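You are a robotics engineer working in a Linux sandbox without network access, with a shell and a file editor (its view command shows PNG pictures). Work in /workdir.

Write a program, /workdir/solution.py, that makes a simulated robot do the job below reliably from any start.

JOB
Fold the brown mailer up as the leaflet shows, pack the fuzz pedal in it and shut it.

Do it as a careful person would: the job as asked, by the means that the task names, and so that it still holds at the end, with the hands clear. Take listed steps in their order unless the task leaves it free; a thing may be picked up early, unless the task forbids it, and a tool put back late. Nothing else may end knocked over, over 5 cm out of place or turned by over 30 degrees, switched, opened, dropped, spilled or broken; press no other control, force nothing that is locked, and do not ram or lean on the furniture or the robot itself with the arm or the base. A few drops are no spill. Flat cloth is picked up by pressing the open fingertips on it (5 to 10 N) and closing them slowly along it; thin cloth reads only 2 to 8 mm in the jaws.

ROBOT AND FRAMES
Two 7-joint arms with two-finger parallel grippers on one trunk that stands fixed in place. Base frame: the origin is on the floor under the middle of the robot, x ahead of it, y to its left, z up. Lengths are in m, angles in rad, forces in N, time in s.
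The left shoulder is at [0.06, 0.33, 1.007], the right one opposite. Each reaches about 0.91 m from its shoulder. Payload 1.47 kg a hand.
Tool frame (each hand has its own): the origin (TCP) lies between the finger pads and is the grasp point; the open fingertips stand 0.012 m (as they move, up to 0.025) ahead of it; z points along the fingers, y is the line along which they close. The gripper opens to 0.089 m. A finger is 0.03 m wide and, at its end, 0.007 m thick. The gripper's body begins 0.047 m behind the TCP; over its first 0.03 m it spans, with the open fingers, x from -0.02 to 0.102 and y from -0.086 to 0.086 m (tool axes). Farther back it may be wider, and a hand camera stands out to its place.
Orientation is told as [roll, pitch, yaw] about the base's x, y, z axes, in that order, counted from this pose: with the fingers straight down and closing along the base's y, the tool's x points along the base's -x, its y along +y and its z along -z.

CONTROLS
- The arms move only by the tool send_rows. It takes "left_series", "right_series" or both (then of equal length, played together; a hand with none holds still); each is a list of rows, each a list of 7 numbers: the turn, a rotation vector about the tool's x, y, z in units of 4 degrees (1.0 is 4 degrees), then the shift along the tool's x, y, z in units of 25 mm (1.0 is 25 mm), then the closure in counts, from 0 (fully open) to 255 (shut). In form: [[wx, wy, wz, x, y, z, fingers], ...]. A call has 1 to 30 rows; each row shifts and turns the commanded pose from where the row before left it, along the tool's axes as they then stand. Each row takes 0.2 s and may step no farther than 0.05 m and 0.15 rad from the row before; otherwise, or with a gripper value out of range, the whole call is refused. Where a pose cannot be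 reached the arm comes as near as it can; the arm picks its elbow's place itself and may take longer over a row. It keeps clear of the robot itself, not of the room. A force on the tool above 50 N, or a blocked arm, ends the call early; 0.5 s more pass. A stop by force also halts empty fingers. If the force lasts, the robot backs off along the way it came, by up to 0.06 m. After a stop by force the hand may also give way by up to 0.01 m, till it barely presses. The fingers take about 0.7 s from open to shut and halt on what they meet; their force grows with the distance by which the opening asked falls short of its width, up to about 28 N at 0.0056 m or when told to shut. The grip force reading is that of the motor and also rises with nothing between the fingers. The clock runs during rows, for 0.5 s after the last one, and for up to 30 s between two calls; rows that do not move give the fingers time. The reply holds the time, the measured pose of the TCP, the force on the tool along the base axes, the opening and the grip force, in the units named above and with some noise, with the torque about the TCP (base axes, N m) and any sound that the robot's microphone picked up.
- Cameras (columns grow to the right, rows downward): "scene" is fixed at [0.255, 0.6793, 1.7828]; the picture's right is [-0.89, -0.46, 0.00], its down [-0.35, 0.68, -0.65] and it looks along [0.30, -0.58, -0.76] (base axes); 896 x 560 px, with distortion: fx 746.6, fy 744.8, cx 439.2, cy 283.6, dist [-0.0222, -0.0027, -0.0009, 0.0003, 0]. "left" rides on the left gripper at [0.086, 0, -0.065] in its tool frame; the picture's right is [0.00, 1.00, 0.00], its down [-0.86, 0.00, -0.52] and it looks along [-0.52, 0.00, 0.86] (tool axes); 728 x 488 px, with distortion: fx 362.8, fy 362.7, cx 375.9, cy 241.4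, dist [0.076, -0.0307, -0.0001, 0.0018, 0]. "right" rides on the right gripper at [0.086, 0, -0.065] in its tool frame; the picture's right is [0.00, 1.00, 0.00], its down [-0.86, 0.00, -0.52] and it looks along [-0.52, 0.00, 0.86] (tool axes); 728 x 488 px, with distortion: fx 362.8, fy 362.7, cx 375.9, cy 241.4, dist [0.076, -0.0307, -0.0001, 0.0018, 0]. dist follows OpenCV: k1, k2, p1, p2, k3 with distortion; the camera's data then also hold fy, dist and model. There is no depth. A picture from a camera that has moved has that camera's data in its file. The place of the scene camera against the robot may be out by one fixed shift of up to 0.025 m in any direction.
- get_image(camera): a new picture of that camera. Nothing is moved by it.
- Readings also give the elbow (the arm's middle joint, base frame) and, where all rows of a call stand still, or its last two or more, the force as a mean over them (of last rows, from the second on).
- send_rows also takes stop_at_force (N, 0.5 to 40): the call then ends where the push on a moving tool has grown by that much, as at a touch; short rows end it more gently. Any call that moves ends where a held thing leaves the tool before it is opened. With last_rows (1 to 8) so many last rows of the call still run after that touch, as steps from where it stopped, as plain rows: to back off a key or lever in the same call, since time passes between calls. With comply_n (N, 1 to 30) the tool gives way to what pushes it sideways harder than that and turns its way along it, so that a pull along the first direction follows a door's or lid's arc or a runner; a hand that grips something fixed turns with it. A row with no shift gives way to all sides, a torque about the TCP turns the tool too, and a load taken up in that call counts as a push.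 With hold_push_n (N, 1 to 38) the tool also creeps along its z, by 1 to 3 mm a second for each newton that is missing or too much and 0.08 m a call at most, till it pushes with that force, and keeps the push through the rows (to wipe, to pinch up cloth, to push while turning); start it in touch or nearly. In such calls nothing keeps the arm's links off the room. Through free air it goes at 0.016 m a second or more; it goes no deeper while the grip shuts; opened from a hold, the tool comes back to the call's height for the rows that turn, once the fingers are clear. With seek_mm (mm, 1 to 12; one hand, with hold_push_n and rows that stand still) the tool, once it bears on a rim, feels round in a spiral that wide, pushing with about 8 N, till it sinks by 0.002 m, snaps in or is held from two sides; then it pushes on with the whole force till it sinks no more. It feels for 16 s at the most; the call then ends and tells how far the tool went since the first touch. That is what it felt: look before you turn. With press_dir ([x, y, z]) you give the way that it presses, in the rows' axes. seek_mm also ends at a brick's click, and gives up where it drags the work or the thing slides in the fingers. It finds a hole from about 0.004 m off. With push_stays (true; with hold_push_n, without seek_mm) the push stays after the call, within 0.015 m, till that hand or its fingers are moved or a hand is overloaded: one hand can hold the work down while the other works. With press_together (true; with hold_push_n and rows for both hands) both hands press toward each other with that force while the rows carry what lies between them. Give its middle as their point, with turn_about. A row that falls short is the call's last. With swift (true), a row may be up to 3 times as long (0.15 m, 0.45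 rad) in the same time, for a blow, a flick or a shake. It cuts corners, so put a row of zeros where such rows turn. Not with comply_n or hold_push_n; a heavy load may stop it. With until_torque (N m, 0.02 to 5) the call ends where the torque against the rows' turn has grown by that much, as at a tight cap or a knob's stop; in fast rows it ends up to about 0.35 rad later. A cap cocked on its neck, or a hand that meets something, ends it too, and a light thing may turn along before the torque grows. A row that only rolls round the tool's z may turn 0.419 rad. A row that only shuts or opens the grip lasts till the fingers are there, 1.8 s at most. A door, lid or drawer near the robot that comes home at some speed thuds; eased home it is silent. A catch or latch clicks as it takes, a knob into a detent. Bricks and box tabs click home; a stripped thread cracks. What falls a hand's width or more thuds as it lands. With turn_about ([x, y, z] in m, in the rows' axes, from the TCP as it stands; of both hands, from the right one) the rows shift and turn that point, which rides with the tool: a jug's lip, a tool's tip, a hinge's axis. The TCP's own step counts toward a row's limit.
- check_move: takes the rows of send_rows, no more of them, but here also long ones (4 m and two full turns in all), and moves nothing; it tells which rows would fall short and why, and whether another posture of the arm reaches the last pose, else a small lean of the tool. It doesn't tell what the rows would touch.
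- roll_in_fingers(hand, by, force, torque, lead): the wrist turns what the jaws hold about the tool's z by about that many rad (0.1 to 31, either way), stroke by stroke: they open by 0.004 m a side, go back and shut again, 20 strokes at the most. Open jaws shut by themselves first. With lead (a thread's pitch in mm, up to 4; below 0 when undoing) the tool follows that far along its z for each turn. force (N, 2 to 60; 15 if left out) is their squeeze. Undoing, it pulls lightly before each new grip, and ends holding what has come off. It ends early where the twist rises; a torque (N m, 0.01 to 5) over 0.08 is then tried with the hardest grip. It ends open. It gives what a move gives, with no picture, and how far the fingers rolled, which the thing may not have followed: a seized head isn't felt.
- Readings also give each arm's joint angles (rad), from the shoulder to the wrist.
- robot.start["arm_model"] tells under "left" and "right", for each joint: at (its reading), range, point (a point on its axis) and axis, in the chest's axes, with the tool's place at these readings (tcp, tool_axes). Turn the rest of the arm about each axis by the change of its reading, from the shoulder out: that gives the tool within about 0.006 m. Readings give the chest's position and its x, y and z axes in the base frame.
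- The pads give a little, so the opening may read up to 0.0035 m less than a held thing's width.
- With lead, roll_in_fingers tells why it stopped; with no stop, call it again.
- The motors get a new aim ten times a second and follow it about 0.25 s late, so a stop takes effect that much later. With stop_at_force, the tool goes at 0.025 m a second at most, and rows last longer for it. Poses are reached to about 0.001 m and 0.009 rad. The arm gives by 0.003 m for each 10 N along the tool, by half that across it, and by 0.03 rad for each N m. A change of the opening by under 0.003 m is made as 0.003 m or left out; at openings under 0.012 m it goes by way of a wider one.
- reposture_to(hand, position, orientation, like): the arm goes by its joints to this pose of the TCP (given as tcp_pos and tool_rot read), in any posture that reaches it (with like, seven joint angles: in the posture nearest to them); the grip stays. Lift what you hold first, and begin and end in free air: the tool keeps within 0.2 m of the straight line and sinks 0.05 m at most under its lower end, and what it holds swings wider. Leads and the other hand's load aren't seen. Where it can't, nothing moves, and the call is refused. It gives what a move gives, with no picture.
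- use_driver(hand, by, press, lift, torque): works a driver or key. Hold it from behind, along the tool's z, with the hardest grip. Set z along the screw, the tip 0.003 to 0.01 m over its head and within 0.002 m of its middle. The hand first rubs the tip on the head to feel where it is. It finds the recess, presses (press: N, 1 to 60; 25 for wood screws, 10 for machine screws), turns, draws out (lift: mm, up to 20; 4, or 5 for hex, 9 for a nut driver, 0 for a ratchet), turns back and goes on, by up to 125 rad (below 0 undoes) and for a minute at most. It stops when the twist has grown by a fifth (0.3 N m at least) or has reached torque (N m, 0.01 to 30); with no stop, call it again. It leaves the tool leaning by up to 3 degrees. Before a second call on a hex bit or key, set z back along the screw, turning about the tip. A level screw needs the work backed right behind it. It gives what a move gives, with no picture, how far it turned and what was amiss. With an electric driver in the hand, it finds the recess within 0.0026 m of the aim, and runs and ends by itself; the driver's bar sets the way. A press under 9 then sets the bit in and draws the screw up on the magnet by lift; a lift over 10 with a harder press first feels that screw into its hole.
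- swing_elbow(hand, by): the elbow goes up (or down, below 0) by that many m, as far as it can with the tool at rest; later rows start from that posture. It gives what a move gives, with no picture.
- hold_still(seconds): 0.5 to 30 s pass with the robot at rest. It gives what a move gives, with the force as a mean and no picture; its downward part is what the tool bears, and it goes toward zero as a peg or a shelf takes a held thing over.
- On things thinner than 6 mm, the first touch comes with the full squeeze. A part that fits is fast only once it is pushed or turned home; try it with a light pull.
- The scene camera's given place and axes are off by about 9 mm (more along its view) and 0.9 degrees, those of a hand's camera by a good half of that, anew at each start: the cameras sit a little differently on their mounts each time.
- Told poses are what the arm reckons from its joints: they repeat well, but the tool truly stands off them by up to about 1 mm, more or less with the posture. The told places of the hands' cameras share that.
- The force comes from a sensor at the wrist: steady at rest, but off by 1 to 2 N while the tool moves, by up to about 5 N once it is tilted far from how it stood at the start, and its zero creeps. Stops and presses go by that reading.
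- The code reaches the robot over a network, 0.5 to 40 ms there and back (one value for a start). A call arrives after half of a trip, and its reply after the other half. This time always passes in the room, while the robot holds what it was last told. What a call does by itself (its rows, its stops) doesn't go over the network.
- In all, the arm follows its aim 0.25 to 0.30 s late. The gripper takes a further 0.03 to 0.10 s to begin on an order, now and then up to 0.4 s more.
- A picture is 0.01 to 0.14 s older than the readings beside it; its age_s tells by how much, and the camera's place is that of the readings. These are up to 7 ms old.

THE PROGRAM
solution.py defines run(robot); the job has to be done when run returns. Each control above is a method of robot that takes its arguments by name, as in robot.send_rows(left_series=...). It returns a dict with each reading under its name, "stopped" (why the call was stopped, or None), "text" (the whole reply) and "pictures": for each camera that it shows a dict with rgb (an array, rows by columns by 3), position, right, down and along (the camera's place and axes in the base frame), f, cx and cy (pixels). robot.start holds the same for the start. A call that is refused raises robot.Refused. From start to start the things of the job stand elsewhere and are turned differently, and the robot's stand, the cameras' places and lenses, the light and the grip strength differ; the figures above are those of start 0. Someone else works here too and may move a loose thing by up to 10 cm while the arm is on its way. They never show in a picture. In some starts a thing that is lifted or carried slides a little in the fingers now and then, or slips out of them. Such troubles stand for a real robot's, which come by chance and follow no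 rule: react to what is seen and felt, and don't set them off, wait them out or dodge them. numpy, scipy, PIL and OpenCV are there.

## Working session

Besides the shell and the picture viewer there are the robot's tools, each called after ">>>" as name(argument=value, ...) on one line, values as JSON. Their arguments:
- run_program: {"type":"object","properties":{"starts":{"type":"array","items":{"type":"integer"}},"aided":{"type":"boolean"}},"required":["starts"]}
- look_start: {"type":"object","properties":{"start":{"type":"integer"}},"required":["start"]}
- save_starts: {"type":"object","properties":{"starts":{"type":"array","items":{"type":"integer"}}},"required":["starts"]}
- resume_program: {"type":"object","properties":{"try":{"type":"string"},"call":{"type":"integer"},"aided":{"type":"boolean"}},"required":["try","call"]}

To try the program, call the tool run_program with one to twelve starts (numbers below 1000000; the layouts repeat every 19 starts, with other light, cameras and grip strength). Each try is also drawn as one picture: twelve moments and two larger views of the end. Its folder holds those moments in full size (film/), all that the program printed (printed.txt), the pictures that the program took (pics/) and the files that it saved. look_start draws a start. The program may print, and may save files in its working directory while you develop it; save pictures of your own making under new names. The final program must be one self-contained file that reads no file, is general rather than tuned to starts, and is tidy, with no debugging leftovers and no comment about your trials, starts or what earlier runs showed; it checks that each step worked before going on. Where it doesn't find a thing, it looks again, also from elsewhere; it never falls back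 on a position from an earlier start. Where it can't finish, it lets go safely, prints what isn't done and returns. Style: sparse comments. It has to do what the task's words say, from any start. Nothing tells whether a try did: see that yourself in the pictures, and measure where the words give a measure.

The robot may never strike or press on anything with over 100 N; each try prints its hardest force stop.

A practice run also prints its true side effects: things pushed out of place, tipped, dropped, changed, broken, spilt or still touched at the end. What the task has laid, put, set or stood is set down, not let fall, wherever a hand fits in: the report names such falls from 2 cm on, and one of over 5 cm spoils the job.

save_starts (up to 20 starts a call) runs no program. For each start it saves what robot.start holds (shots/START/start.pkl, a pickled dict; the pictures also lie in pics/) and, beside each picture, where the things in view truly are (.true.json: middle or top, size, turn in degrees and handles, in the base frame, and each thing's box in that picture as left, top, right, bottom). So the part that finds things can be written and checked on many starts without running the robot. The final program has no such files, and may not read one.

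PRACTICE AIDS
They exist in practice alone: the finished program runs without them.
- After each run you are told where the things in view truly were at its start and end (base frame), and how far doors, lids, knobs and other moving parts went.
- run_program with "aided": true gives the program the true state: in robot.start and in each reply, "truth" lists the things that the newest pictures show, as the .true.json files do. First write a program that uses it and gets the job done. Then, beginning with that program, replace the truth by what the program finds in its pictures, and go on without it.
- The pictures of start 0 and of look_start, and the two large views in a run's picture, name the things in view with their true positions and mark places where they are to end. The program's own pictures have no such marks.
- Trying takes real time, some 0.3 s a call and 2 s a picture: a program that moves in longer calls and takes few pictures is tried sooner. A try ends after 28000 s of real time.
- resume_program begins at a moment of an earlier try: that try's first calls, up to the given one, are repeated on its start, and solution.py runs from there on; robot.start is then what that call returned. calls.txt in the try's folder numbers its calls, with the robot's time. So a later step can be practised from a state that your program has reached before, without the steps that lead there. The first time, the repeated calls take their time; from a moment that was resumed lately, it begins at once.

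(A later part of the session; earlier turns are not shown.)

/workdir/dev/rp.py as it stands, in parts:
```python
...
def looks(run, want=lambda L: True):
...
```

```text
truly, at the start (base frame, m): brown mailer middle [0.532, 0.079, 0.732], turned -10.0 degrees; fuzz pedal middle [0.771, 0.002, 0.745], turned -41.0 degrees; brown mailer inside top [0.532, 0.083, 0.733], turned -10.0 degrees; brown mailer left lid wing middle [0.473, 0.233, 0.732], turned to -0.0 degrees (shut 90.0, open 0.0); brown mailer left back ear middle [0.454, 0.164, 0.732], turned to 0.0 degrees (shut 90.0, open 0.0); brown mailer lid middle [0.556, 0.219, 0.732], turned to -0.0 degrees (shut 90.0, open 0.0); brown mailer tuck flap middle [0.567, 0.284, 0.732], turned to 0.0 degrees (shut 90.0, open 0.0); brown mailer left front ear middle [0.43, 0.026, 0.732], turned to -0.0 degrees (shut 90.0, open 0.0); brown mailer front wall middle [0.52, 0.009, 0.732], turned to -0.0 degrees (shut 90.0, open 0.0); brown mailer back wall middle [0.544, 0.15, 0.732], turned to -0.1 degrees (shut 90.0, open 0.0); brown mailer left outer wall middle [0.43, 0.097, 0.732], turned to -0.1 degrees (shut 90.0, open 0.0); brown mailer left wall top middle [0.399, 0.102, 0.732], turned to -0.0 degrees (shut 90.0, open 0.0); brown mailer left inner wall middle [0.37, 0.107, 0.731], turned to -0.0 degrees (shut 90.0, open 0.0); brown mailer right lid wing middle [0.638, 0.204, 0.732], turned to -0.0 degrees (shut 90.0, open 0.0); brown mailer right front ear middle [0.61, -0.005, 0.732], turned to -0.0 degrees (shut 90.0, open 0.0); black piano key middle [0.497, 0.486, 0.744], turned -88.0 degrees
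truly, at the end (base frame, m): brown mailer middle [0.497, 0.138, 0.731], turned -91.0 degrees; fuzz pedal middle [0.496, 0.14, 0.748], turned -91.0 degrees; brown mailer inside top [0.501, 0.138, 0.733], turned -91.0 degrees; brown mailer left wall top middle [0.499, 0.21, 0.786], turned to 93.9 degrees (shut 90.0, open 0.0); brown mailer left outer wall middle [0.499, 0.214, 0.759], turned to 89.5 degrees (shut 90.0, open 0.0); brown mailer left lid wing middle [0.5, 0.201, 0.765], turned to 94.5 degrees (shut 90.0, open 0.0); brown mailer left inner wall middle [0.499, 0.207, 0.759], turned to 85.3 degrees (shut 90.0, open 0.0); black piano key middle [0.497, 0.486, 0.744], turned -88.0 degrees; brown mailer lid middle [0.498, 0.138, 0.784], turned to 91.5 degrees (shut 90.0, open 0.0); g piano key middle [0.509, 0.538, 0.738], turned -93.0 degrees; brown mailer front wall middle [0.453, 0.139, 0.759], turned to 89.3 degrees (shut 90.0, open 0.0); brown mailer tuck flap middle [0.456, 0.139, 0.759], turned to 88.0 degrees (shut 90.0, open 0.0); brown mailer back wall middle [0.541, 0.137, 0.759], turned to 91.1 degrees (shut 90.0, open 0.0); e piano key middle [0.509, 0.59, 0.738], turned -87.0 degrees; brown mailer right wall top middle [0.495, 0.065, 0.786], turned to 93.4 degrees (shut 90.0, open 0.0); key rail middle [0.665, 0.47, 0.739], turned -2.0 degrees
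truly, parts that move: brown mailer left lid wing turns from 90 (shut) to 0 (open) degrees: -0 at the start, -0 to 172 on the way, 94.5 at the end; brown mailer left back ear turns from 90 (shut) to 0 (open) degrees: 0 at the start, -2.9 to 144.9 on the way, 89.3 at the end; brown mailer lid turns from 90 (shut) to 0 (open) degrees: -0 at the start, -86.8 to 91.5 on the way, 91.5 at the end; brown mailer tuck flap turns from 90 (shut) to 0 (open) degrees: 0 at the start, -1.5 to 117 on the way, 88 at the end; brown mailer left front ear turns from 90 (shut) to 0 (open) degrees: -0 at the start, -10.2 to 149.9 on the way, 89.3 at the end; brown mailer front wall turns from 90 (shut) to 0 (open) degrees: -0 at the start, -0 to 139.8 on the way, 89.3 at the end; brown mailer back wall turns from 90 (shut) to 0 (open) degrees: -0.1 at the start, -0.1 to 137.3 on the way, 91.1 at the end; brown mailer left outer wall turns from 90 (shut) to 0 (open) degrees: -0.1 at the start, -0.1 to 90.4 on the way, 89.5 at the end
[510] END ok 956.8

start 55: the program ran to its end; ended at 1006 s after 631 calls; force stops 0; side effects: none; picture: runs/048_start55/film.png
truly, at the start (base frame, m): brown mailer middle [0.537, -0.11, 0.732], turned -98.0 degrees; fuzz pedal middle [0.686, -0.204, 0.748], turned -141.0 degrees; brown mailer inside top [0.541, -0.111, 0.733], turned -98.0 degrees; brown mailer left front ear middle [0.48, -0.01, 0.732], turned to -0.0 degrees (shut 90.0, open 0.0); brown mailer left inner wall middle [0.559, 0.053, 0.732], turned to -0.0 degrees (shut 90.0, open 0.0); brown mailer left wall top middle [0.555, 0.023, 0.732], turned to -0.0 degrees (shut 90.0, open 0.0); brown mailer right front ear middle [0.455, -0.191, 0.732], turned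 to -0.0 degrees (shut 90.0, open 0.0); brown mailer left outer wall middle [0.551, -0.008, 0.732], turned to -0.0 degrees (shut 90.0, open 0.0); brown mailer right wall top middle [0.519, -0.243, 0.732], turned to -0.0 degrees (shut 90.0, open 0.0); brown mailer right inner wall middle [0.515, -0.273, 0.732], turned to -0.0 degrees (shut 90.0, open 0.0); brown mailer right outer wall middle [0.523, -0.213, 0.732], turned to 0.0 degrees (shut 90.0, open 0.0); black piano key middle [0.447, 0.286, 0.744], turned -88.0 degrees; brown mailer front wall middle [0.466, -0.101, 0.732], turned to -0.0 degrees (shut 90.0, open 0.0); brown mailer left back ear middle [0.618, -0.029, 0.732], turned to 0.0 degrees (shut 90.0, open 0.0); brown mailer right back ear middle [0.594, -0.21, 0.732], turned to 0.0 degrees (shut 90.0, open 0.0); key rail middle [0.615, 0.27, 0.739], turned -2.0 degrees
truly, at the end (base frame, m): brown mailer middle [0.444, 0.003, 0.731], turned -91.0 degrees; fuzz pedal middle [0.443, 0.005, 0.748], turned 88.0 degrees; brown mailer inside top [0.448, 0.003, 0.733], turned -91.0 degrees; key rail middle [0.615, 0.27, 0.739], turned -2.0 degrees; brown mailer left wall top middle [0.446, 0.076, 0.786], turned to 93.9 degrees (shut 90.0, open 0.0); brown mailer right wall top middle [0.442, -0.069, 0.786], turned to 93.7 degrees (shut 90.0, open 0.0); brown mailer left outer wall middle [0.446, 0.079, 0.759], turned to 89.5 degrees (shut 90.0, open 0.0); brown mailer right outer wall middle [0.442, -0.073, 0.759], turned to 89.5 degrees (shut 90.0, open 0.0); brown mailer left lid wing middle [0.447, 0.066, 0.765], turned to 95.0 degrees (shut 90.0, open 0.0); brown mailer right front ear middle [0.417, -0.069, 0.758], turned to 89.3 degrees (shut 90.0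, open 0.0); brown mailer right inner wall middle [0.442, -0.066, 0.759], turned to 85.6 degrees (shut 90.0, open 0.0); brown mailer right back ear middle [0.467, -0.07, 0.757], turned to 89.3 degrees (shut 90.0, open 0.0); brown mailer right lid wing middle [0.444, -0.06, 0.765], turned to 95.2 degrees (shut 90.0, open 0.0); brown mailer lid middle [0.445, 0.003, 0.784], turned to 91.5 degrees (shut 90.0, open 0.0)
truly, parts that move: brown mailer left front ear turns from 90 (shut) to 0 (open) degrees: -0 at the start, -3.4 to 141.8 on the way, 89.3 at the end; brown mailer left inner wall turns from 90 (shut) to 0 (open) degrees: -0 at the start, -0.1 to 105.6 on the way, 85.4 at the end; brown mailer left wall top turns from 90 (shut) to 0 (open) degrees: -0 at the start, -0.1 to 99.4 on the way, 93.9 at the end; brown mailer right front ear turns from 90 (shut) to 0 (open) degrees: -0 at the start, -3.4 to 150.3 on the way, 89.3 at the end; brown mailer left outer wall turns from 90 (shut) to 0 (open) degrees: -0 at the start, -0 to 90.5 on the way, 89.5 at the end; brown mailer right wall top turns from 90 (shut) to 0 (open) degrees: -0 at the start, -0 to 98.8 on the way, 93.7 at the end; brown mailer right inner wall turns from 90 (shut) to 0 (open) degrees: -0 at the start, -0 to 109 on the way, 85.6 at the end; brown mailer right outer wall turns from 90 (shut) to 0 (open) degrees: 0 at the start, -0.1 to 90.5 on the way, 89.5 at the end
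[413] Could not yet put the pedal in the box: the left hand was stopped: stopped in row 2 (left hand): the held thing left the tool; the commanded pose is now the measured one
[444] Could not yet put the pedal in the box: the left hand was stopped: stopped in row 5 (left hand): the held thing left the tool; the commanded pose is now the measured one
[528] END ok 1005.9

start 53: the program ran to its end; ended at 970 s after 592 calls; force stops 0; side effects: none; picture: runs/048_start53/film.png
truly, at the start (base frame, m): brown mailer middle [0.522, -0.044, 0.732], turned 32.0 degrees; fuzz pedal middle [0.79, -0.041, 0.745], turned 100.0 degrees; brown mailer inside top [0.52, -0.04, 0.733], turned 32.0 degrees; brown mailer left front ear middle [0.481, -0.151, 0.732], turned to -0.0 degrees (shut 90.0, open 0.0); brown mailer front wall middle [0.559, -0.104, 0.732], turned to -0.0 degrees (shut 90.0, open 0.0); brown mailer left outer wall middle [0.434, -0.098, 0.732], turned to -0.1 degrees (shut 90.0, open 0.0); brown mailer left wall top middle [0.407, -0.114, 0.732], turned to -0.0 degrees (shut 90.0, open 0.0); brown mailer left inner wall middle [0.382, -0.13, 0.732], turned to 0.0 degrees (shut 90.0, open 0.0); brown mailer right front ear middle [0.636, -0.055, 0.732], turned to -0.0 degrees (shut 90.0, open 0.0); brown mailer left back ear middle [0.408, -0.032, 0.732], turned to 0.0 degrees (shut 90.0, open 0.0); brown mailer back wall middle [0.484, 0.017, 0.732], turned to -0.1 degrees (shut 90.0, open 0.0); brown mailer tuck flap middle [0.413, 0.133, 0.732], turned to 0.0 degrees (shut 90.0, open 0.0); brown mailer right outer wall middle [0.61, 0.011, 0.732], turned to -0.0 degrees (shut 90.0, open 0.0); brown mailer lid middle [0.448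, 0.077, 0.732], turned to -0.0 degrees (shut 90.0, open 0.0); brown mailer right lid wing middle [0.52, 0.121, 0.732], turned to -0.0 degrees (shut 90.0, open 0.0); brown mailer right wall top middle [0.636, 0.027, 0.732], turned to -0.0 degrees (shut 90.0, open 0.0)
truly, at the end (base frame, m): brown mailer middle [0.496, 0.039, 0.731], turned -91.0 degrees; fuzz pedal middle [0.493, 0.036, 0.748], turned -92.0 degrees; brown mailer inside top [0.5, 0.039, 0.733], turned -91.0 degrees; brown mailer left wall top middle [0.498, 0.112, 0.786], turned to 93.7 degrees (shut 90.0, open 0.0); brown mailer left outer wall middle [0.498, 0.115, 0.759], turned to 89.5 degrees (shut 90.0, open 0.0); key rail middle [0.665, 0.37, 0.739], turned -2.0 degrees; brown mailer left lid wing middle [0.5, 0.101, 0.765], turned to 96.5 degrees (shut 90.0, open 0.0); brown mailer lid middle [0.497, 0.039, 0.784], turned to 91.5 degrees (shut 90.0, open 0.0); brown mailer right wall top middle [0.495, -0.034, 0.786], turned to 93.7 degrees (shut 90.0, open 0.0); brown mailer front wall middle [0.452, 0.04, 0.759], turned to 89.2 degrees (shut 90.0, open 0.0); brown mailer tuck flap middle [0.455, 0.04, 0.759], turned to 88.0 degrees (shut 90.0, open 0.0); brown mailer right outer wall middle [0.495, -0.037, 0.759], turned to 89.5 degrees (shut 90.0, open 0.0); brown mailer right front ear middle [0.469, -0.033, 0.758], turned to 89.3 degrees (shut 90.0, open 0.0); brown mailer right inner wall middle [0.495, -0.03, 0.759], turned to 85.5 degrees (shut 90.0, open 0.0); brown mailer right lid wing middle [0.497, -0.024, 0.765], turned to 95.5 degrees (shut 90.0, open 0.0); brown mailer right back ear middle [0.519, -0.034, 0.757], turned to 89.3 degrees (shut 90.0, open 0.0)
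truly, parts that move: brown mailer left front ear turns from 90 (shut) to 0 (open) degrees: -0 at the start, -13.2 to 145.6 on the way, 89.3 at the end; brown mailer front wall turns from 90 (shut) to 0 (open) degrees: -0 at the start, -0 to 141.2 on the way, 89.2 at the end; brown mailer left outer wall turns from 90 (shut) to 0 (open) degrees: -0.1 at the start, -0.1 to 90.4 on the way, 89.5 at the end; brown mailer left wall top turns from 90 (shut) to 0 (open) degrees: -0 at the start, -0 to 99.6 on the way, 93.7 at the end; brown mailer left inner wall turns from 90 (shut) to 0 (open) degrees: 0 at the start, 0 to 107.9 on the way, 85.5 at the end; brown mailer right front ear turns from 90 (shut) to 0 (open) degrees: -0 at the start, -13.2 to 147.6 on the way, 89.3 at the end; brown mailer left back ear turns from 90 (shut) to 0 (open) degrees: 0 at the start, -2.8 to 145.7 on the way, 89.3 at the end; brown mailer back wall turns from 90 (shut) to 0 (open) degrees: -0.1 at the start, -0.1 to 137.1 on the way, 91.2 at the end
[495] END ok 970.4

start 56: the program ran to its end; ended at 927 s after 571 calls; force stops 0; side effects: none; picture: runs/048_start56/film.png
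truly, at the start (base frame, m): brown mailer middle [0.528, 0.082, 0.731], turned -70.0 degrees; fuzz pedal middle [0.656, -0.048, 0.745], turned 100.0 degrees; brown mailer inside top [0.532, 0.083, 0.733], turned -70.0 degrees; brown mailer left inner wall middle [0.471, 0.236, 0.731], turned to -0.0 degrees (shut 90.0, open 0.0); brown mailer left wall top middle [0.481, 0.208, 0.731], turned to -0.0 degrees (shut 90.0, open 0.0); brown mailer left outer wall middle [0.492, 0.179, 0.731], turned to -0.0 degrees (shut 90.0, open 0.0); brown mailer left front ear middle [0.431, 0.143, 0.731], turned to -0.0 degrees (shut 90.0, open 0.0); brown mailer left back ear middle [0.562, 0.191, 0.731], turned to 0.0 degrees (shut 90.0, open 0.0); brown mailer right front ear middle [0.494, -0.028, 0.731], turned to -0.0 degrees (shut 90.0, open 0.0); brown mailer left lid wing middle [0.631, 0.209, 0.731], turned to 0.0 degrees (shut 90.0, open 0.0); black piano key middle [0.447, 0.436, 0.744], turned -88.0 degrees; brown mailer front wall middle [0.461, 0.057, 0.731], turned to 0.0 degrees (shut 90.0, open 0.0); brown mailer back wall middle [0.595, 0.106, 0.731], turned to -0.0 degrees (shut 90.0, open 0.0); brown mailer right wall top middle [0.574, -0.044, 0.731], turned to -0.0 degrees (shut 90.0, open 0.0); brown mailer right outer wall middle [0.564, -0.016, 0.731], turned to -0.0 degrees (shut 90.0, open 0.0); brown mailer right inner wall middle [0.585, -0.073, 0.731], turned to -0.0 degrees (shut 90.0, open 0.0)
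truly, at the end (base frame, m): brown mailer middle [0.439, 0.093, 0.731], turned -91.0 degrees; fuzz pedal middle [0.435, 0.092, 0.748], turned -91.0 degrees; brown mailer inside top [0.443, 0.093, 0.733], turned -91.0 degrees; black piano key middle [0.447, 0.436, 0.744], turned -88.0 degrees; brown mailer left wall top middle [0.441, 0.166, 0.786], turned to 93.9 degrees (shut 90.0, open 0.0); brown mailer left outer wall middle [0.441, 0.169, 0.759], turned to 89.5 degrees (shut 90.0, open 0.0); brown mailer left lid wing middle [0.443, 0.156, 0.765], turned to 94.7 degrees (shut 90.0, open 0.0); brown mailer left inner wall middle [0.441, 0.162, 0.759], turned to 85.3 degrees (shut 90.0, open 0.0); key rail middle [0.615, 0.42, 0.739], turned -2.0 degrees; brown mailer lid middle [0.44, 0.093, 0.784], turned to 91.5 degrees (shut 90.0, open 0.0); brown mailer tuck flap middle [0.398, 0.094, 0.759], turned to 88.0 degrees (shut 90.0, open 0.0); brown mailer front wall middle [0.395, 0.094, 0.759], turned to 89.3 degrees (shut 90.0, open 0.0); brown mailer back wall middle [0.483, 0.092, 0.759], turned to 91.1 degrees (shut 90.0, open 0.0); brown mailer right wall top middle [0.438, 0.02, 0.786], turned to 93.3 degrees (shut 90.0, open 0.0); brown mailer right lid wing middle [0.44, 0.03, 0.765], turned to 94.4 degrees (shut 90.0, open 0.0); brown mailer right inner wall middle [0.438, 0.024, 0.759], turned to 85.9 degrees (shut 90.0, open 0.0)
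truly, parts that move: brown mailer left inner wall turns from 90 (shut) to 0 (open) degrees: -0 at the start, -0.1 to 109.9 on the way, 85.3 at the end; brown mailer left wall top turns from 90 (shut) to 0 (open) degrees: -0 at the start, -0 to 99 on the way, 93.9 at the end; brown mailer left outer wall turns from 90 (shut) to 0 (open) degrees: -0 at the start, -0 to 90.4 on the way, 89.5 at the end; brown mailer left front ear turns from 90 (shut) to 0 (open) degrees: -0 at the start, -11.8 to 148.7 on the way, 89.3 at the end; brown mailer left back ear turns from 90 (shut) to 0 (open) degrees: 0 at the start, -2.7 to 145.3 on the way, 89.3 at the end; brown mailer right front ear turns from 90 (shut) to 0 (open) degrees: -0 at the start, -11.8 to 147.8 on the way, 89.3 at the end; brown mailer left lid wing turns from 90 (shut) to 0 (open) degrees: 0 at the start, 0 to 172 on the way, 94.7 at the end; brown mailer front wall turns from 90 (shut) to 0 (open) degrees: 0 at the start, 0 to 140.6 on the way, 89.3 at the end
[478] END ok 926.6
```

```bash
cd /workdir; for s in 20 32; do echo == $s; grep -E 'roll|fold_ears' runs/048_start$s/log.txt | cut -c1-520; done; echo == 29; cut -c1-400 runs/048_start29/log.txt | head -8; echo == 55; grep -A12 -m1 -E '^[0-9]+-[0-9]+ t[0-9]+ pack' runs/048_start55/log.txt | cut -c1-330; echo == 31; grep slide runs/048_start31/log.txt | head -1 | cut -c1-700
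```

```text
== 20
140-172 t334 fold_ears: (q0.52 1,-0/0.0) [151]@447,97,732/-90 (q0.65 1,1/-0.2) [161]rF132 [162]rF152 [163]rF80 [168]rB128 [169]rB145 [170]B64,rB76 | F l2 r1
178-210 t416 fold_ears: (q0.77 1,-0/-0.1) (q0.62 0,-0/0.0) [199]lF126 [200]lF150 [201]lF78 [206]B74,lB126 [207]B67,lB146 [208]lB76 | F l4 r1
216-234 t459 roll_over: [218]F66,@446,96,752/-90 [220]F73,lO12,lT8,lI7,@447,96,732/-90 [221]lO54 [222]F90,lF86 [223]lB90,lO90 [224]lT40 [226]lT99,lI33 [227]lI60 [228]lT78,lI103 [229]<heard: click> | F l12 r1
240-273 t530 roll_over: (q0.67 -1,-1/0.1) (q0.67 1,0/-0.2) [261]@446,99,748/-90 [263]rO12,rT7,rI6,@446,97,732/-90 [264]rO54 [266]rF90,rB90,rO90 [267]rB76,rO64,@446,184,732/-90 [269]rO40,rT62 [270]rF80,rO17,rT85 [271]rO7,rT79 [272]rT87 [273]rO29,rT52 !!Could not yet roll over the right wall: the right wall is not rolled over | F r5 l2
284-289 t564 see: (q0.58* 0,1/0.1 F=90(90) B=62(64) L=3(2) rO=46(30) rT=2(45) rI=2(2)) !!Could not yet roll over the right wall: the right wall has sprung back half rolled | F r1
294-299 t580 see: (q0.79 1,0/0.1 F=90(90) B=63(64) L=2(2) rO=34(30) rT=21(45) rI=22(2)) !!Could not yet roll over the right wall: the right wall has sprung back half rolled | F r1
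304-309 t595 see: (q0.80 0,-0/0.1 F=90(90) B=63(64) L=3(2) rO=32(30) rT=23(45) rI=23(2)) !!Could not yet roll over the right wall: the right wall has sprung back half rolled | F r1
310-313 t602 let_go: !!TROUBLE could not roll over the right wall | F l0 r1
== 32
137-171 t316 fold_ears: (q0.57 -0,0/-0.2) [150]@440,19,732/-90 (q0.61 0,0/-0.3) [160]rF130 [161]rF149 [162]rF79 [167]rB129 [168]rB146 [169]B61,rB76 | F l2 r2
177-212 t402 fold_ears: (q0.73 0,0/-0.1) (q0.53 -1,-0/-0.1) [201]lF123 [202]lF147 [203]lF77 [208]B73,lB123 [209]B64,lB142 [210]lB74 | F l3 r3
218-232 t437 roll_over: [220]F62,@442,9,741/-92 [221]@442,6,740/-93 [222]F72,@444,17,731/-91 [224]F89 [230]lF90 [231]lF77 !!Could not yet roll over the left wall: the left wall is not rolled over | F l4 r9
248-282 t526 roll_over: (q0.75 0,1/-0.1) (q0.56 -0,-0/0.0) [266]F65,@446,16,752/-89 [268]F74,lO12,lT7,lI6,@447,17,732/-89 [269]lO53 [270]F90,lF86 [271]lB89,lO90 [272]lT40,lI13 [274]lT99,lI34 [275]lI61 [276]lT76,lI104 [278]<heard: click> | F r1 l11
288-326 t602 roll_over: (q0.51 -0,1/-0.4) (q0.60 0,1/0.3) [310]@447,18,747/-89 [312]rO12,rT8,rI7,@447,17,732/-90 [313]rF86,rO54 [315]rB89,rO90 [316]rT41 [318]rT99,rI32 [319]rI59 [320]rT72,rI108 [321]rT78,rI101 [324]<heard: click> | F r14 l2
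== 29
1-6 t10 survey: [1]@493,-113,732/-103,P707,-193,748/-35/0 (q0.77* 6,-3/0.3) (p10,-5/-0) | F l1 r0
7-18 t32 clear_way: (p-2,2/-0) (p-1,2/-0) (p-2,2/0) (p-2,2/0) [18]<touch> !!Could not yet slide the blank to the table's edge: a finger has landed on something beside the pedal | F l0 r1
19-23 t39 let_go:  | F l0 r0
24-29 t49 survey: (q0.78 6,-4/-0.5) (p10,-5/-0) | F l0 r0
30-41 t70 clear_way: (p-0,3/-0) (p-0,3/1) (p-1,2/0) (p-1,3/-0) [41]@496,-115,732/-102,<touch> !!Could not yet slide the blank to the table's edge: a finger has landed on something beside the pedal | F l1 r0
42-46 t78 let_go:  | F l0 r0
47-52 t89 survey: (q0.78 6,-4/-0.3) (p10,-5/-1) | F l1 r0
53-64 t109 clear_way: (p-1,3/0) (p-1,3/0) (p-1,3/0) (p-1,3/0) [64]P711,-192,748/-35/0,<touch> !!Could not yet slide the blank to the table's edge: a finger has landed on something beside the pedal | F l0 r1
== 55
398-404 t786 pack:  | F r1 l1
405-413 t801 pick: (p-1,-0/-1) (p-1,-0/-1) [413]<stopped in row 2 (left hand): the held thing left the tool; the commanded pose is now the measured one> !!Could not yet put the pedal in the box: the left hand was stopped: stopped in row 2 (left hand): the held thing left the tool; the commanded pose is now the measured one | F l
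414-420 t814 let_go:  | F l2 r1
421-425 t820 see: (q0.79 -1,-0/-0.3 F=90(90) B=90(90) L=-41(-42)) | F l2
426-428 t825 pack:  | F r1 l1
429-437 t839 pick: (p-1,-0/0) (p-1,-0/-0) [437]P681,138,760/-151/0 | F l3
438-438 t844 pack: [438]P432,164,764/-92/0 | F l3
439-443 t851 see: (q0.72 0,1/-0.5) | F r1
444-444 t853 pack: [444]P440,164,745/-92/0,<stopped in row 5 (left hand): the held thing left the tool; the commanded pose is now the measured one> !!Could not yet put the pedal in the box: the left hand was stopped: stopped in row 5 (left hand): the held thing left the tool; the commanded pose is now the measured one | F l1
445-450 t865 let_go:  | F l1 r1
451-455 t872 see: (q0.81 -1,-1/-0.4 F=90(90) B=90(90) L=-41(-42)) | F l1
456-458 t877 pack:  | F r0 l1
459-477 t910 pick: (p-) (p-) (p-2,1/0) (p-1,1/0) (p-0,1/0) [477]P440,165,760/-92/0 | F l3
== 31
8-30 t62 slide: [11]<touch> [13]@495,231,731/148 (q0.83* -5,-1/-0.1) (p-) [19]<touch> [21]@482,244,731/178 [22]<stopped in row 3 (left hand): the held thing left the tool; the commanded pose is now the measured one> (q0.87* -8,-4/0.5) (p-) [28]<touch> [30]@487,239,731/180,<stopped in row 3 (left hand): the force on the tool passed its limit at 50 N (the readings are from after the > !!Could not yet slide the blank to the table's edge: the left hand was stopped: stopped in row 3 (left hand): the force on the tool passed its limit at 50 N (the readings are from after the stop); the c | F r0 l11
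```

```bash
cd /workdir; for d in runs/046_start* runs/048_start*; do echo "${d#runs/} $(grep -E ' roll_over' $d/log.txt | sed -E 's/\([^)]*\)\)?//g; s/\[[0-9]+\]/|/g; s/@[-0-9,\/]+//g; s/^[0-9]+-[0-9]+ t[0-9]+ roll_over://; s/ +//g; s/<heard:click>/CLK/; s/[lr]([TIO])/\1/g; s/^.*O(8[5-9]|9[0-9])//' | tr '\n' '#' | cut -c1-220)"; done
```

```text
046_start19 |T41|T99,I32|I61|T76,I104|CLK|Fl9r2#|T41|T99,I29|I61|T72,I108|T79,I100|CLK|Fr8l2#
046_start22 |T42|T99,I32|I60|T70,I110|T78,I101|CLK|Fl16r2#|T39|T99,I34|I61|T71,I109|T79,I100|CLK|Fr11l2#
046_start23 |T42|T99,I29|I61|T74,I107|I100|T80|CLK|Fl9r1#|T39|T99,I30|I61|T71,I109|T78,I101|CLK|Fr9l1#
046_start24 |T43|T100,I33|I59|T79,I102|CLK|Fl11r2#|T42|T99,I30|I61|T73,I108|I100|T79|CLK|Fr10l2#
046_start25 |T43|T99,I30|I59|T71,I110|T78,I101|CLK|T84,I95|Fl11r3#,T49|T99,I36|I61|T72,I108|T80,I100|CLK|Fr14l4#
046_start27 |T43|T99,I32|I60|T77,I104|CLK|Fl10r7#|T42,I13|T99,I33|I60|T72,I108|T78,I101|CLK|Fr11l2#
046_start30 |T41,I12|T100,I32|I59|T76,I104|CLK|Fl11r1#|T40|T99,I33|I61|T74,I106|I99|T80|CLK|Fr14l2#
046_start34 |T41|T99,I33|I61|T72,I108|T79,I100|CLK|Fl14r3#|T40|T99,I34|I60|T72,I108|T79,I100|CLK|Fr12l4#
046_start35 |T42,I13|T100,I31|I59|T75,I105|I99,CLK|T82|Fl14r3#|T43|T100,I30|I58|T71,I110|T79,I100|CLK|Fr15l1#
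046_start36 |T42|T99,I31|I61|T72,I108|T79,I100|CLK|Fl13r1#|T38|T99,I34|I61|T75,I96|I109|I101|T81,CLK|Fr16l1#
046_start37 |T40|T99,I32|I61|T78,I103|CLK|Fl11r1#|T41|T99,I33|I60|T71,I109|T79,I100|CLK|Fr12l1#
048_start20 |T40|T99,I33|I60|T78,I103|CLK|Fl12r1#|rB76,O64,|O40,T62|rF80,O17,T85|O7,T79|T87|O29,T52!!Couldnotyetrollovertherightwall:therightwallisnotrolledover|Fr5l2#
048_start21 |T42|T99,I35|I60|T75,I106|I99|CLK|T81|Fl11r4#|T40|T98,I34|I61|T74,I107|I100|T80|CLK|Fr13l4#
048_start26 |T42|T99,I32|I61|T76,I95|I88|I108|I101|CLK|Fl12r2#|T39,I13|T99,I35|I61|T75,I96|I108|I100|CLK|Fr13l1#
048_start28 |T41|T99,I31|I61|T71,I109|T79,I100|CLK|Fl11r3#|T41|T99,I34|I60|T76,I105|I99,CLK|Fr9l1#
048_start29 
048_start31 |T39,I13|T99,I33|I61|T72,I109|T78,I101|CLK|Fl11r1#|T42|T99,I32|I60|T72,I108|T79,I100|CLK|Fr12l2#
048_start32 |F62,||F72,|F89|lF90|lF77!!Couldnotyetrollovertheleftwall:theleftwallisnotrolledover|Fl4r9#|T40,I13|T99,I34|I61|T76,I104|CLK|Fr1l11#|T41|T99,I32|I59|T72,I108|T78,I101|CLK|Fr14l2#
048_start33 |T41|T99,I33|I60|T71,I109|T78,I101|CLK|Fl11r2#|T40,I12|T99,I36|I61|T80,I101|CLK|Fr12l1#
048_start46 |T43|T99,I32|I60|T72,I108|T79,I100|CLK|Fl11r1#|T42|T99,I30|I60|T72,I108|T78,I101|CLK|Fr10l1#
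048_start53 |T41|T100,I33|I59|T86,I80|T72,I108|T79,I100|CLK|Fl13r1#|T39|T99,I32|I61|T83,I83|T72,I108|I101|T79|CLK|Fr12l3#
048_start55 |T40,I13|T99,I30|I61|T75,I106|I99|CLK|Fl10r1#|T41|T99,I29|I60|T71,I109|T78,I101|CLK|Fr9l2#
048_start56 |T42|T99,I33|I61|T70,I110|T78,I101|CLK|Fl13r2#|T42|T99,I33|I60|T71,I109|T79,I100|CLK|Fr13l2#
```

```bash
cd /workdir; python - <<'E'
import json,numpy as np,pickle,glob
q=json.load(open('runs/048_start29/q.json'))
for r in q:
    if 7<=r[0]<=19: print(r[:5],r[6:])
for d in sorted(glob.glob('runs/04[678]_start*')):
    L=pickle.load(open(d+'/looks.pkl','rb')); print(d[5:],'%.1f'%(1000*(L[0]['after']['z']-0.73)),end=' | ')
print()
q=json.load(open('runs/048_start20/q.json'))
for r in q:
    if 258<=r[0]<=274: print(r[:4],r[6:])
q=json.load(open('runs/048_start32/q.json'))
for r in q:
    if 218<=r[0]<=226: print(r[:4],r[6:])
E
```

```text
[7, 'clear_way', 'left', [0.43, 0.3609, 1.0501], [0.002, -0.002, -3.14]] [[0.1, -0.1, -0.4], 0.0889, 0.0]
[8, 'clear_way', 'right', [0.43, -0.3599, 1.0502], [0.002, 0.004, 3.14]] [[-0.1, 0.4, 0.2], 0.0889, 0.0]
[9, 'clear_way', 'right', [0.6025, -0.1908, 1.0262], [0.002, 0.002, 2.527]] [[-0.2, 0.0, -0.2], 0.0889, 0.1]
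[10, 'clear_way', 'right', [0.6919, -0.1805, 0.8504], [-0.003, 0.241, 2.52]] [[-0.1, 0.1, 0.0], 0.0759, 0.0]
[12, 'clear_way', 'right', [0.6804, -0.1724, 0.9089], [-0.003, 0.241, 2.52]] [[0.1, 0.2, 0.1], 0.0759, 0.0]
[14, 'clear_way', 'right', [0.6801, -0.1744, 0.8501], [-0.002, 0.239, 2.529]] [[0.0, 0.1, 0.1], 0.0759, 0.1]
[16, 'clear_way', 'right', [0.6942, -0.1833, 0.7824], [-0.002, 0.241, 2.529]] [[0.0, 0.0, -0.1], 0.0759, 0.0]
[18, 'clear_way', 'right', [0.7011, -0.1881, 0.7525], [-0.004, 0.239, 2.527]] [[-0.5, -0.3, 1.1], 0.0759, 0.2]
[19, 'let_go', 'left', [0.4301, 0.3597, 1.0501], [0.002, -0.002, -3.141]] [[0.4, 0.1, 0.1], 0.0889, 0.0]
046_start19 6.4 | 046_start22 -3.2 | 046_start23 1.1 | 046_start24 0.1 | 046_start25 -3.6 | 046_start27 -1.3 | 046_start30 -1.8 | 046_start34 -4.5 | 046_start35 -3.9 | 046_start36 2.9 | 046_start37 4.1 | 047_start12 -0.3 | 047_start15 5.7 | 047_start17 2.1 | 047_start4 -3.7 | 047_start5 -0.5 | 047_start6 -1.1 | 047_start8 -2.5 | 047_start9 -4.8 | 048_start20 -6.7 | 048_start21 0.1 | 048_start26 2.3 | 048_start28 0.2 | 048_start29 -12.3 | 048_start31 3.9 | 048_start32 -1.7 | 048_start33 -3.4 | 048_start46 -2.5 | 048_start53 -1.8 | 048_start55 -2.1 | 048_start56 -4.7 | 
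[258, 'roll_over', 'right', [0.4569, -0.103, 1.0269]] [[-0.2, 0.0, -0.6], 0.0706, 0.0]
[259, 'roll_over', 'right', [0.445, -0.1672, 0.8055]] [[-0.1, 0.4, -1.1], 0.0, 22.7]
[260, 'roll_over', 'right', [0.4452, -0.1395, 0.7645]] [[0.2, 0.2, -0.6], 0.0, 22.7]
[261, 'roll_over', 'left', [0.402, 0.1472, 0.7891]] [[-0.8, 1.6, -0.1], 0.0027, 25.7]
[262, 'roll_over', 'right', [0.4459, -0.0985, 0.7608]] [[-0.7, 0.5, -0.8], 0.0, 23.1]
[263, 'roll_over', 'left', [0.4019, 0.1376, 0.7813]] [[-0.3, 1.9, 0.1], 0.0027, 25.1]
[264, 'roll_over', 'right', [0.4456, -0.0519, 0.8321]] [[-0.5, -0.2, -0.9], 0.0, 23.2]
[265, 'roll_over', 'left', [0.4021, 0.1363, 0.7816]] [[-0.4, 1.6, 0.5], 0.0027, 25.3]
[266, 'roll_over', 'right', [0.4465, 0.0141, 0.8539]] [[-0.4, -0.6, -1.0], 0.0, 22.4]
[267, 'roll_over', 'right', [0.4379, 0.0514, 0.8419]] [[-0.4, -0.5, -0.6], 0.0, 22.3]
[268, 'roll_over', 'right', [0.438, 0.0266, 0.8404]] [[-0.1, -0.2, -0.3], 0.0495, 0.0]
[269, 'roll_over', 'right', [0.4384, 0.0294, 0.7887]] [[-0.9, -3.5, 4.1], 0.0495, 0.0]
[270, 'roll_over', 'right', [0.4374, 0.0277, 0.7722]] [[-0.4, -0.4, 0.6], 0.0265, 0.1]
[271, 'roll_over', 'right', [0.4374, 0.0237, 0.7684]] [[-0.2, -0.9, 0.8], 0.0, 22.9]
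[272, 'roll_over', 'right', [0.4373, 0.025, 0.7692]] [[-0.4, -0.4, 0.4], 0.025, 0.0]
[273, 'roll_over', 'right', [0.4377, 0.0238, 0.8268]] [[-0.4, -0.3, -0.6], 0.025, 0.1]
[274, 'let_go', 'right', [0.4376, 0.024, 0.8267]] [[-0.1, -0.1, -0.7], 0.0367, 0.0]
[218, 'roll_over', 'left', [0.4402, 0.2831, 0.8036]] [[1.3, -1.1, 1.3], 0.0, 16.5]
[219, 'roll_over', 'left', [0.441, 0.2551, 0.7634]] [[1.3, -1.0, 1.1], 0.0, 16.3]
[220, 'roll_over', 'right', [0.3806, -0.0292, 0.8005]] [[1.0, 0.4, -0.2], 0.0029, 20.5]
[221, 'roll_over', 'left', [0.4419, 0.216, 0.7601]] [[1.5, 3.1, 1.3], 0.0, 16.7]
[222, 'roll_over', 'right', [0.3822, -0.0208, 0.784]] [[0.0, -1.8, 8.8], 0.0029, 20.0]
[223, 'roll_over', 'left', [0.4401, 0.1667, 0.831]] [[1.2, -0.9, 0.5], 0.0, 16.3]
[224, 'roll_over', 'right', [0.3986, -0.0201, 0.7867]] [[1.2, 0.3, 8.0], 0.0031, 20.5]
[225, 'roll_over', 'left', [0.4395, 0.1009, 0.8525]] [[0.7, -0.5, 0.7], 0.0, 16.9]
[226, 'roll_over', 'left', [0.432, 0.0631, 0.8408]] [[-0.1, 0.5, 0.7], 0.0, 16.6]
```

View /workdir/runs/048_start20/film.png

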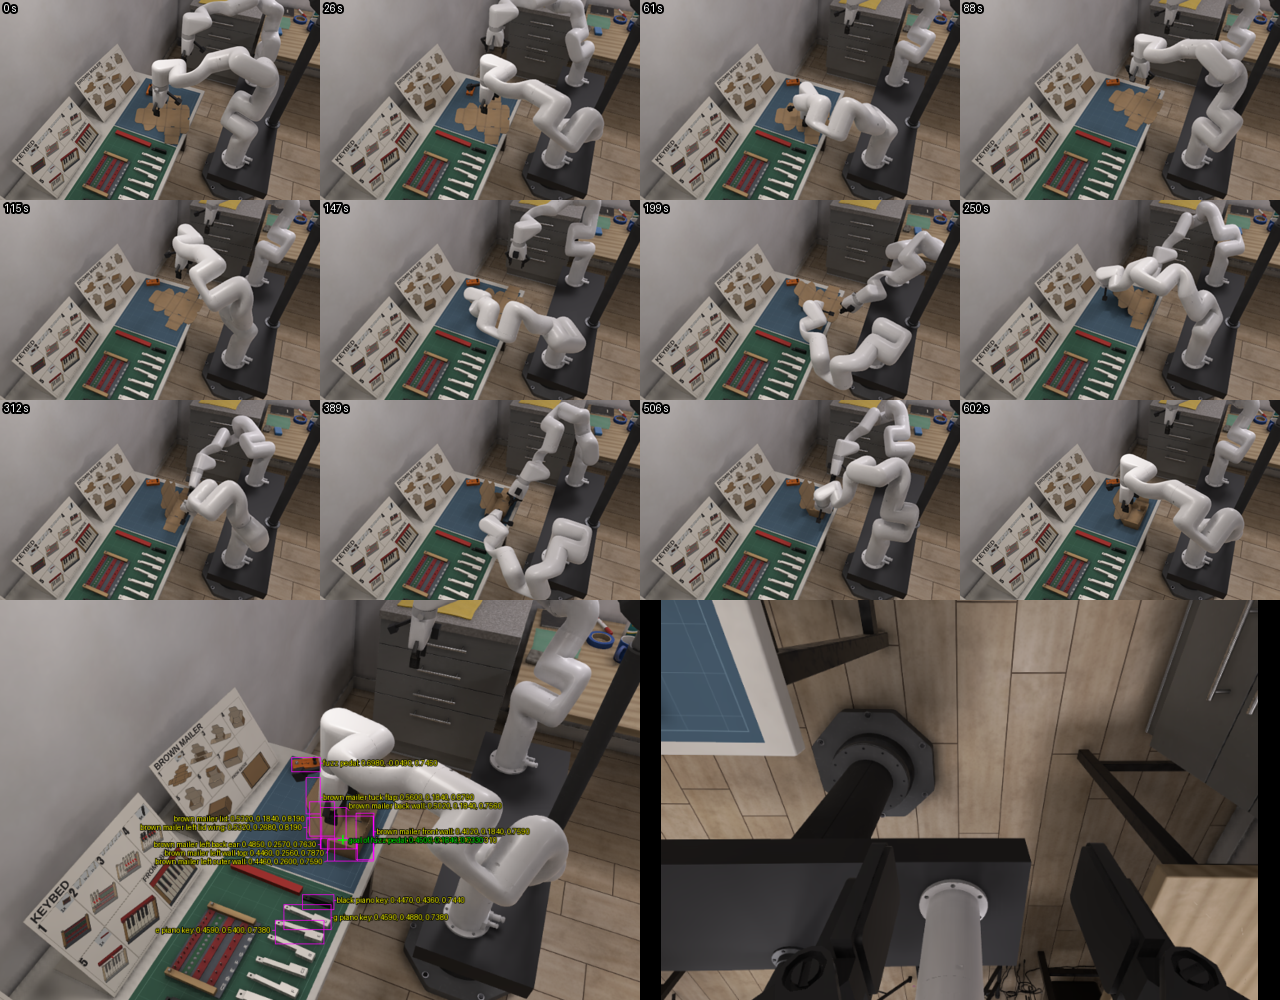

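```bash
cd /workdir; cat dev/t4.py | cut -c1-260; cat dev/rp.py | cut -c1-260; cat dev/cn.py; cat src/z7.py src/z9.py; grep -n "def \|^class " dev/mj.py
```

```text
import sys,time,os,pickle,numpy as np,cv2
os.makedirs('/tmp/w%s'%sys.argv[1],exist_ok=True); os.chdir('/tmp/w%s'%sys.argv[1])
M={}; exec(open('/workdir/dev/mj.py').read(),M); Rot=M['Rot']; mujoco=M['mujoco']
k=int(sys.argv[1]); edge,ym,m,yaw,p,py=pickle.load(open('/workdir/dev/layouts.pkl','rb'))[k]
src=open('/workdir/dev/mj.py').read().replace('size="0.046 0.022 0.0155"','size="0.045 0.0215 0.0105"').replace("{pedal[1]} 0.7456","{pedal[1]} 0.7436").replace("abs(s.width(h)-(0.044 if","abs(s.width(h)-(0.043 if")
src=src.replace('<geom name="table#"','<geom priority="1" friction="0.33" name="table#"')
M={}; exec(src,M)
class R(M['Fake']):
    def get_image(s,camera):
        p,Rt=s.pose(camera); m,d=s.m,s.d; pos=p+Rt@[0.086,0,-0.065]; C=Rt@np.array([[0,1,0],[-0.857,0,-0.515],[-0.515,0,0.857]]).T
        tp=pos+[0.002,-0.002,0.001]@Rt.T
        v,u=np.mgrid[:488*2,:728*2]; ray=np.stack([((u-0.5)/2-376)/363,((v-0.5)/2-241)/363,np.ones(u.shape)],-1)@C.T; g=tp+ray*((0.73-tp[2])/np.minimum(ray[...,2:],-1e-3))
        im=np.zeros(u.shape+(3,),np.uint8)+np.uint8([130,118,104]); im[(g[...,0]>edge+0.004)&(g[...,1]>ym-0.25)]=200
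        im[(g[...,0]>edge+0.024)&(g[...,0]<edge+0.424)&(abs(g[...,1]-ym)<0.226)]=(70,95,120); F=[]
        for i in range(1,m.ngeom):
            kk=m.geom_dataid[i]; vv=m.mesh_vert[m.mesh_vertadr[kk]:][:m.mesh_vertnum[kk]] if kk>=0 else np.array([[a,b,e] for a in(-1,1) for b in(-1,1) for e in(-1,1)])*m.geom_size[i]
            w=(vv@d.geom_xmat[i].reshape(3,3).T+d.geom_xpos[i]-tp)@C; n=s.names[i]
            if w[:,2].min()<0.02: continue
            hand=n.split()[-1] in('tip','finger') or not n.islower()
            F.append((-(np.linalg.norm(w,axis=1).mean() if hand else 5 if n!='pedal' else 2),i,cv2.convexHull(np.int32(8*(2*(w[:,:2]/w[:,2:]*363+(376,241))+0.5))),(30,30,30) if hand else (180,102,60) if n=='pedal' else (150,127,101)))
        for _,_,h,c in sorted(F,key=lambda f:f[:2]): cv2.fillConvexPoly(im,h,c,shift=3)
        im=cv2.resize(im,(728,488),interpolation=cv2.INTER_AREA); s.last=im
        return {'truth':s.truth(),'pictures':{camera:dict(rgb=im,position=pos,right=C[:,0],down=C[:,1],along=C[:,2],f=363,fy=363,cx=376,cy=241,dist=[0]*5)}}
    def reposture_to(s,hand,position,orientation,like):
        Rg=M['rot_of'](orientation); p0,R0,g=s.cmd[hand]
        s.run({hand:(np.array(position),Rg,g)},2.0); s.run({},0.3); s.q[hand],e=s.arm[hand].ik(np.array(position),Rg,np.array(like),40,0.3); return s.reply()
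    def check_move(s,**k):
        (h,rows),=k.items(); h=h[:-7]; p,Rt,_=s.cmd[h]; q=s.q[h]
        for r in np.array(rows):
            p=p+Rt@r[3:6]*0.025; Rt=Rt@Rot.from_rotvec(np.radians(4*r[:3])).as_matrix()
            if np.hypot(*(p-0.25*Rt[:,2]-[0.06,0.33 if h=='left' else -0.33,0])[:2])>0.73: return {'text':'short: stretched'}
        return {'text':''}
G={}; exec(''.join(open(f'/workdir/src/{n}.py').read().replace('7 < width < 11.5','0 < width < 31.5').replace('bot.clicks > rolled','True') for n in ('a_base','b_see','c_eyes','d_job','y_log',sys.argv[2])),G)
def tele(self,goal):
    a=r.m.jnt_qposadr[r.m.body('floor').jntadr[0]]; r.d.qpos[a:a+2]=goal.origin[:2]; r.d.qpos[a+3:a+7]=np.roll(Rot.from_matrix(goal.R).as_quat(),1); self.fold['z']=0.73
    self.home(-1); self.home(1); self.overlook(1)
G["Job"].slide=tele
def sq(self,side):
    self.begin(side); r.d.qpos[r.a[1]]=np.pi/2; r.lock.add(1); r.run({},0.5)
G["Job"].square_back=sq
t=time.time(); r=R(x=m[0],y=m[1],yaw=yaw,edge=edge+0.004,pedal=(*p,py),start=k)
try: G['run'](r)
finally: print(time.time()-t); r.snap('end'); r.save(); cv2.imwrite('/workdir/dbg/last.png',r.last[...,::-1])
"""replay of looks: exec(open('dev/rp.py').read()); for L,shots,eyes in looks('043_start4')"""
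import pickle, json, os, glob, sys
from PIL import Image
for n_ in ('a_base','b_see','c_eyes'): exec(open(f'/workdir/src/{n_}.py').read())
def short(k): return k[0].upper() if isinstance(k, str) else HAND[k[1]][0] + {'wall top': 'T'}.get(k[0], k[0][0].upper())
def looks(run, want=lambda L: True):
    d=f'/workdir/runs/{run}'; n=0; ns=[]
    for l in open(d+'/calls.txt'):
        p=l.split()
        if p and p[-1]!='check_move':
            n+=1
            if p[-1]=='get_image': ns.append(n)
    fs=sorted([f for f in glob.glob(d+'/pics/*.png') if not os.path.basename(f).startswith('000_')],key=lambda f:int(os.path.basename(f).split('_')[0]))
    assert len(fs)==len(ns),(len(fs),len(ns))
    pic=dict(zip(ns,fs))
    for L in pickle.load(open(d+'/looks.pkl','rb')):
        if L['kind']!='m' or not want(L): continue
        shots=[]
        for c,s in zip(L['calls'],L['sides']):
            p={k:np.array(v) if isinstance(v,list) else v for k,v in json.load(open(pic[c][:-4]+'.json')).items()}
            p['rgb']=np.array(Image.open(pic[c]).convert('RGB')); shots.append(Shot(s,p,L['white'][s]))
        e=Eyes(None); e.state.update(L['before']); e.mat,e.edge,e.white,e.calibrated,e.locked=L['mat'],L['edge'],L['white'],L['cal'],set(L['locked'])
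        yield L,shots,e
def draw(shot,state,col=(0,255,0),im=None):
    im=np.ascontiguousarray(shot.picture['rgb']).copy() if im is None else im
    for rims in mailer_shape(state):
        cv2.polylines(im,[np.int32(8*shot.project(rims[1],state))],True,col,1,shift=3)
    return im
import sys,pickle
run=sys.argv[1]; n=0; m={}
for l in open(f'/workdir/runs/{run}/calls.txt'):
    p=l.split()
    if p and p[-1]!='check_move': n+=1; m[n]=p[0]
print(' '.join(f"{l['n']}->{m[l['n']]}" for l in pickle.load(open(f'/workdir/runs/{run}/looks.pkl','rb'))))
def body(j):
    j.survey(); j.slide(j.route()[0]); bot = j.bot
    k = int(abs(KNOWN['fuzz pedal']['yaw'])) % 2
    side = LEFT; table = j.place(*j.box.at((0, 25, 0))[:2]); j.home(RIGHT)
    def pose(p, z, a): return table.tool(p + z * Z, turn(Z, a) @ lean(0, 0, Y), OPEN)
    bot.travel(side, pose(0 * X, 150, -30), pose(0 * X, 18, -30))
    bot.move(side, pose(0 * X, -12, -30), speed=0.01, touch=4); card = table.local(bot.tip(side))[2]
    V = [('z', 20, 2, 4.5, .06), ('z', 20, 1, 4.5, .06), ('c', 15, 2, 4.5, .06), ('c', 15, 4, 4.5, .06), ('x', 20, 2, 4.5, .06), ('z', 10, 4, 4.5, .06), ('z', 20, 2, 2, .06), ('z', 20, 4, 4.5, .1)]
    if k: V = [('z', 20, 3, 4.5, .06), ('z', 20, 3, 2, .06), ('c', 25, 2, 4.5, .08), ('c', 10, 5, 4.5, .04), ('z', 20, 2, 8, .06), ('z', 30, 2, 4.5, .1), ('z', 0, 1, 1, .03), ('z', 20, 2, 1, .06)]
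    a0 = -30
    for kind, r, n, deep, speed in V:
        bot.move(side, pose(0 * X, card - deep, a0), speed=0.02, rest=1); f = bot.read(side, 'contact_force')[2]; b = true_state()
        way = []
        for t in np.arange(1, 8 * n + 1) / (8 * n):
            a = a0 - 2 * a0 * t; w = 360 * n * t
            p = {'z': turn(Z, a) @ X * sin(w), 'x': turn(Z, a) @ Y * sin(w), 'c': vec(sin(w), 1 - cos(w), 0)}[kind] * r
            way.append(pose(p, card - deep, a))
        t0 = bot.state['time_s']; bot.move(side, *way, speed=speed * 1.4, rate=0.7, rest=1); e = true_state(); a0 = -a0
        print(kind, r, n, deep, speed, 'F%.1f' % f, 'turn %.0f of %d' % (wrap(e['yaw'] - b['yaw']), 2 * a0), 'shift %.0f,%.0f' % (1000 * (e['x'] - b['x']), 1000 * (e['y'] - b['y'])), 't%.1f' % (bot.state['time_s'] - t0))
        bot.move(side, pose(0 * X, card + 5, a0), speed=0.04)
def run(robot): trial(robot, body)
def body(j):
    restore(j, '043_start12', 25)
    bot = j.bot; move = bot.move
    def piecewise(side, *way, **k):
        if k.get('speed') != 0.08: return move(side, *way, **k)
        path = between(bot.aim[side], way, 0.08, 0.65)
        log('rows', len(path))
        for a, b in ((0, 12), (12, 15), (15, 17), (17, 19), (19, 22), (22, 30)):
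            if not path[a:b]: break
            r = bot.robot.send_rows(**bot.rows(side, path[a:b])); bot.state = r; bot.aim[side] = path[a:b][-1]
            log(b, np.round(r['left_tcp_pos'], 4), np.round(path[a:b][-1][0], 4), r['left_contact_force'], r['left_torque'], r['left_grip_width'], r['left_grip_force'], r['left_joint angles'], r['stopped'])
            if b in (15, 19): bot.robot.get_image(camera='left')
            if r['stopped']: raise Trouble('x')
    bot.move = piecewise
    j.slide(j.route()[0])
def run(robot): trial(robot, body)
9:def panels():
22:def build(x,y,yaw,edge,pedal):
24:    def mesh(name,pts): meshes.append(f'<mesh name="m{len(meshes)}" vertex="{" ".join("%.5f"%(c/1000) for p in pts for c in p)}"/>'); return f'<geom name="{name}#{len(meshes)}" type="mesh" mesh="m{len(meshes)-1}" '
25:    def geoms(n,polys,o): return ''.join(mesh(n,[(u-o[0],v-o[1],z) for u,v in p for z in(-1.5,1.5)])+'density="150"/>' for p in polys)
26:    def kids(n,o): return ''.join(f'<body name="{k}" pos="{(h[0]-o[0])/1000} {(h[1]-o[1])/1000} 0"><joint name="{k}" axis="{a[0]} {a[1]} 0" armature="2e-5" damping="0.002" frictionloss="{w*0.00008}"/>'+geoms(k,g,h)+kids(k,h)+'</body>' for k,(p,h,a,g,w) in P.items() if p==n)
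42:def seg(a,b,c,d):
44:class Fake:
46:    def __init__(s,x=0.39,y=-0.03,yaw=-90,edge=0.33,pedal=(0.633,-0.2,-163),angles={},noise=0,seed=0,start=0):
61:    def width(s,h): return 2*s.d.qpos[s.m.jnt_qposadr[s.m.joint(h+'1').id]]
62:    def shift(s,h): w=max(s.width(h),0)*1000; return (24.4-(12.3+np.sqrt(55.0**2-(w/2-9)**2)-42.04))/1000
63:    def pose(s,h): b=s.d.body(h); R=b.xmat.reshape(3,3).copy(); return b.xpos+R[:,2]*s.shift(h),R
64:    def run(s,goal,T):
96:    def kin(s,goal):
107:    def truth(s):
114:    def reply(s,stopped=None):
121:    def send_rows(s,left_series=None,right_series=None,stop_at_force=None,**k):
141:    def check_move(s,**k): return {'text':''}
142:    def hold_still(s,seconds): s.run({},seconds); return s.reply()
143:    def get_image(s,camera): return {'truth':s.truth(),'pictures':{camera:None}}
144:    def snap(s,tag='',views=((-60,25),(0,0))):
158:    def save(s,name='/workdir/dbg/mj.png',cols=2):
```

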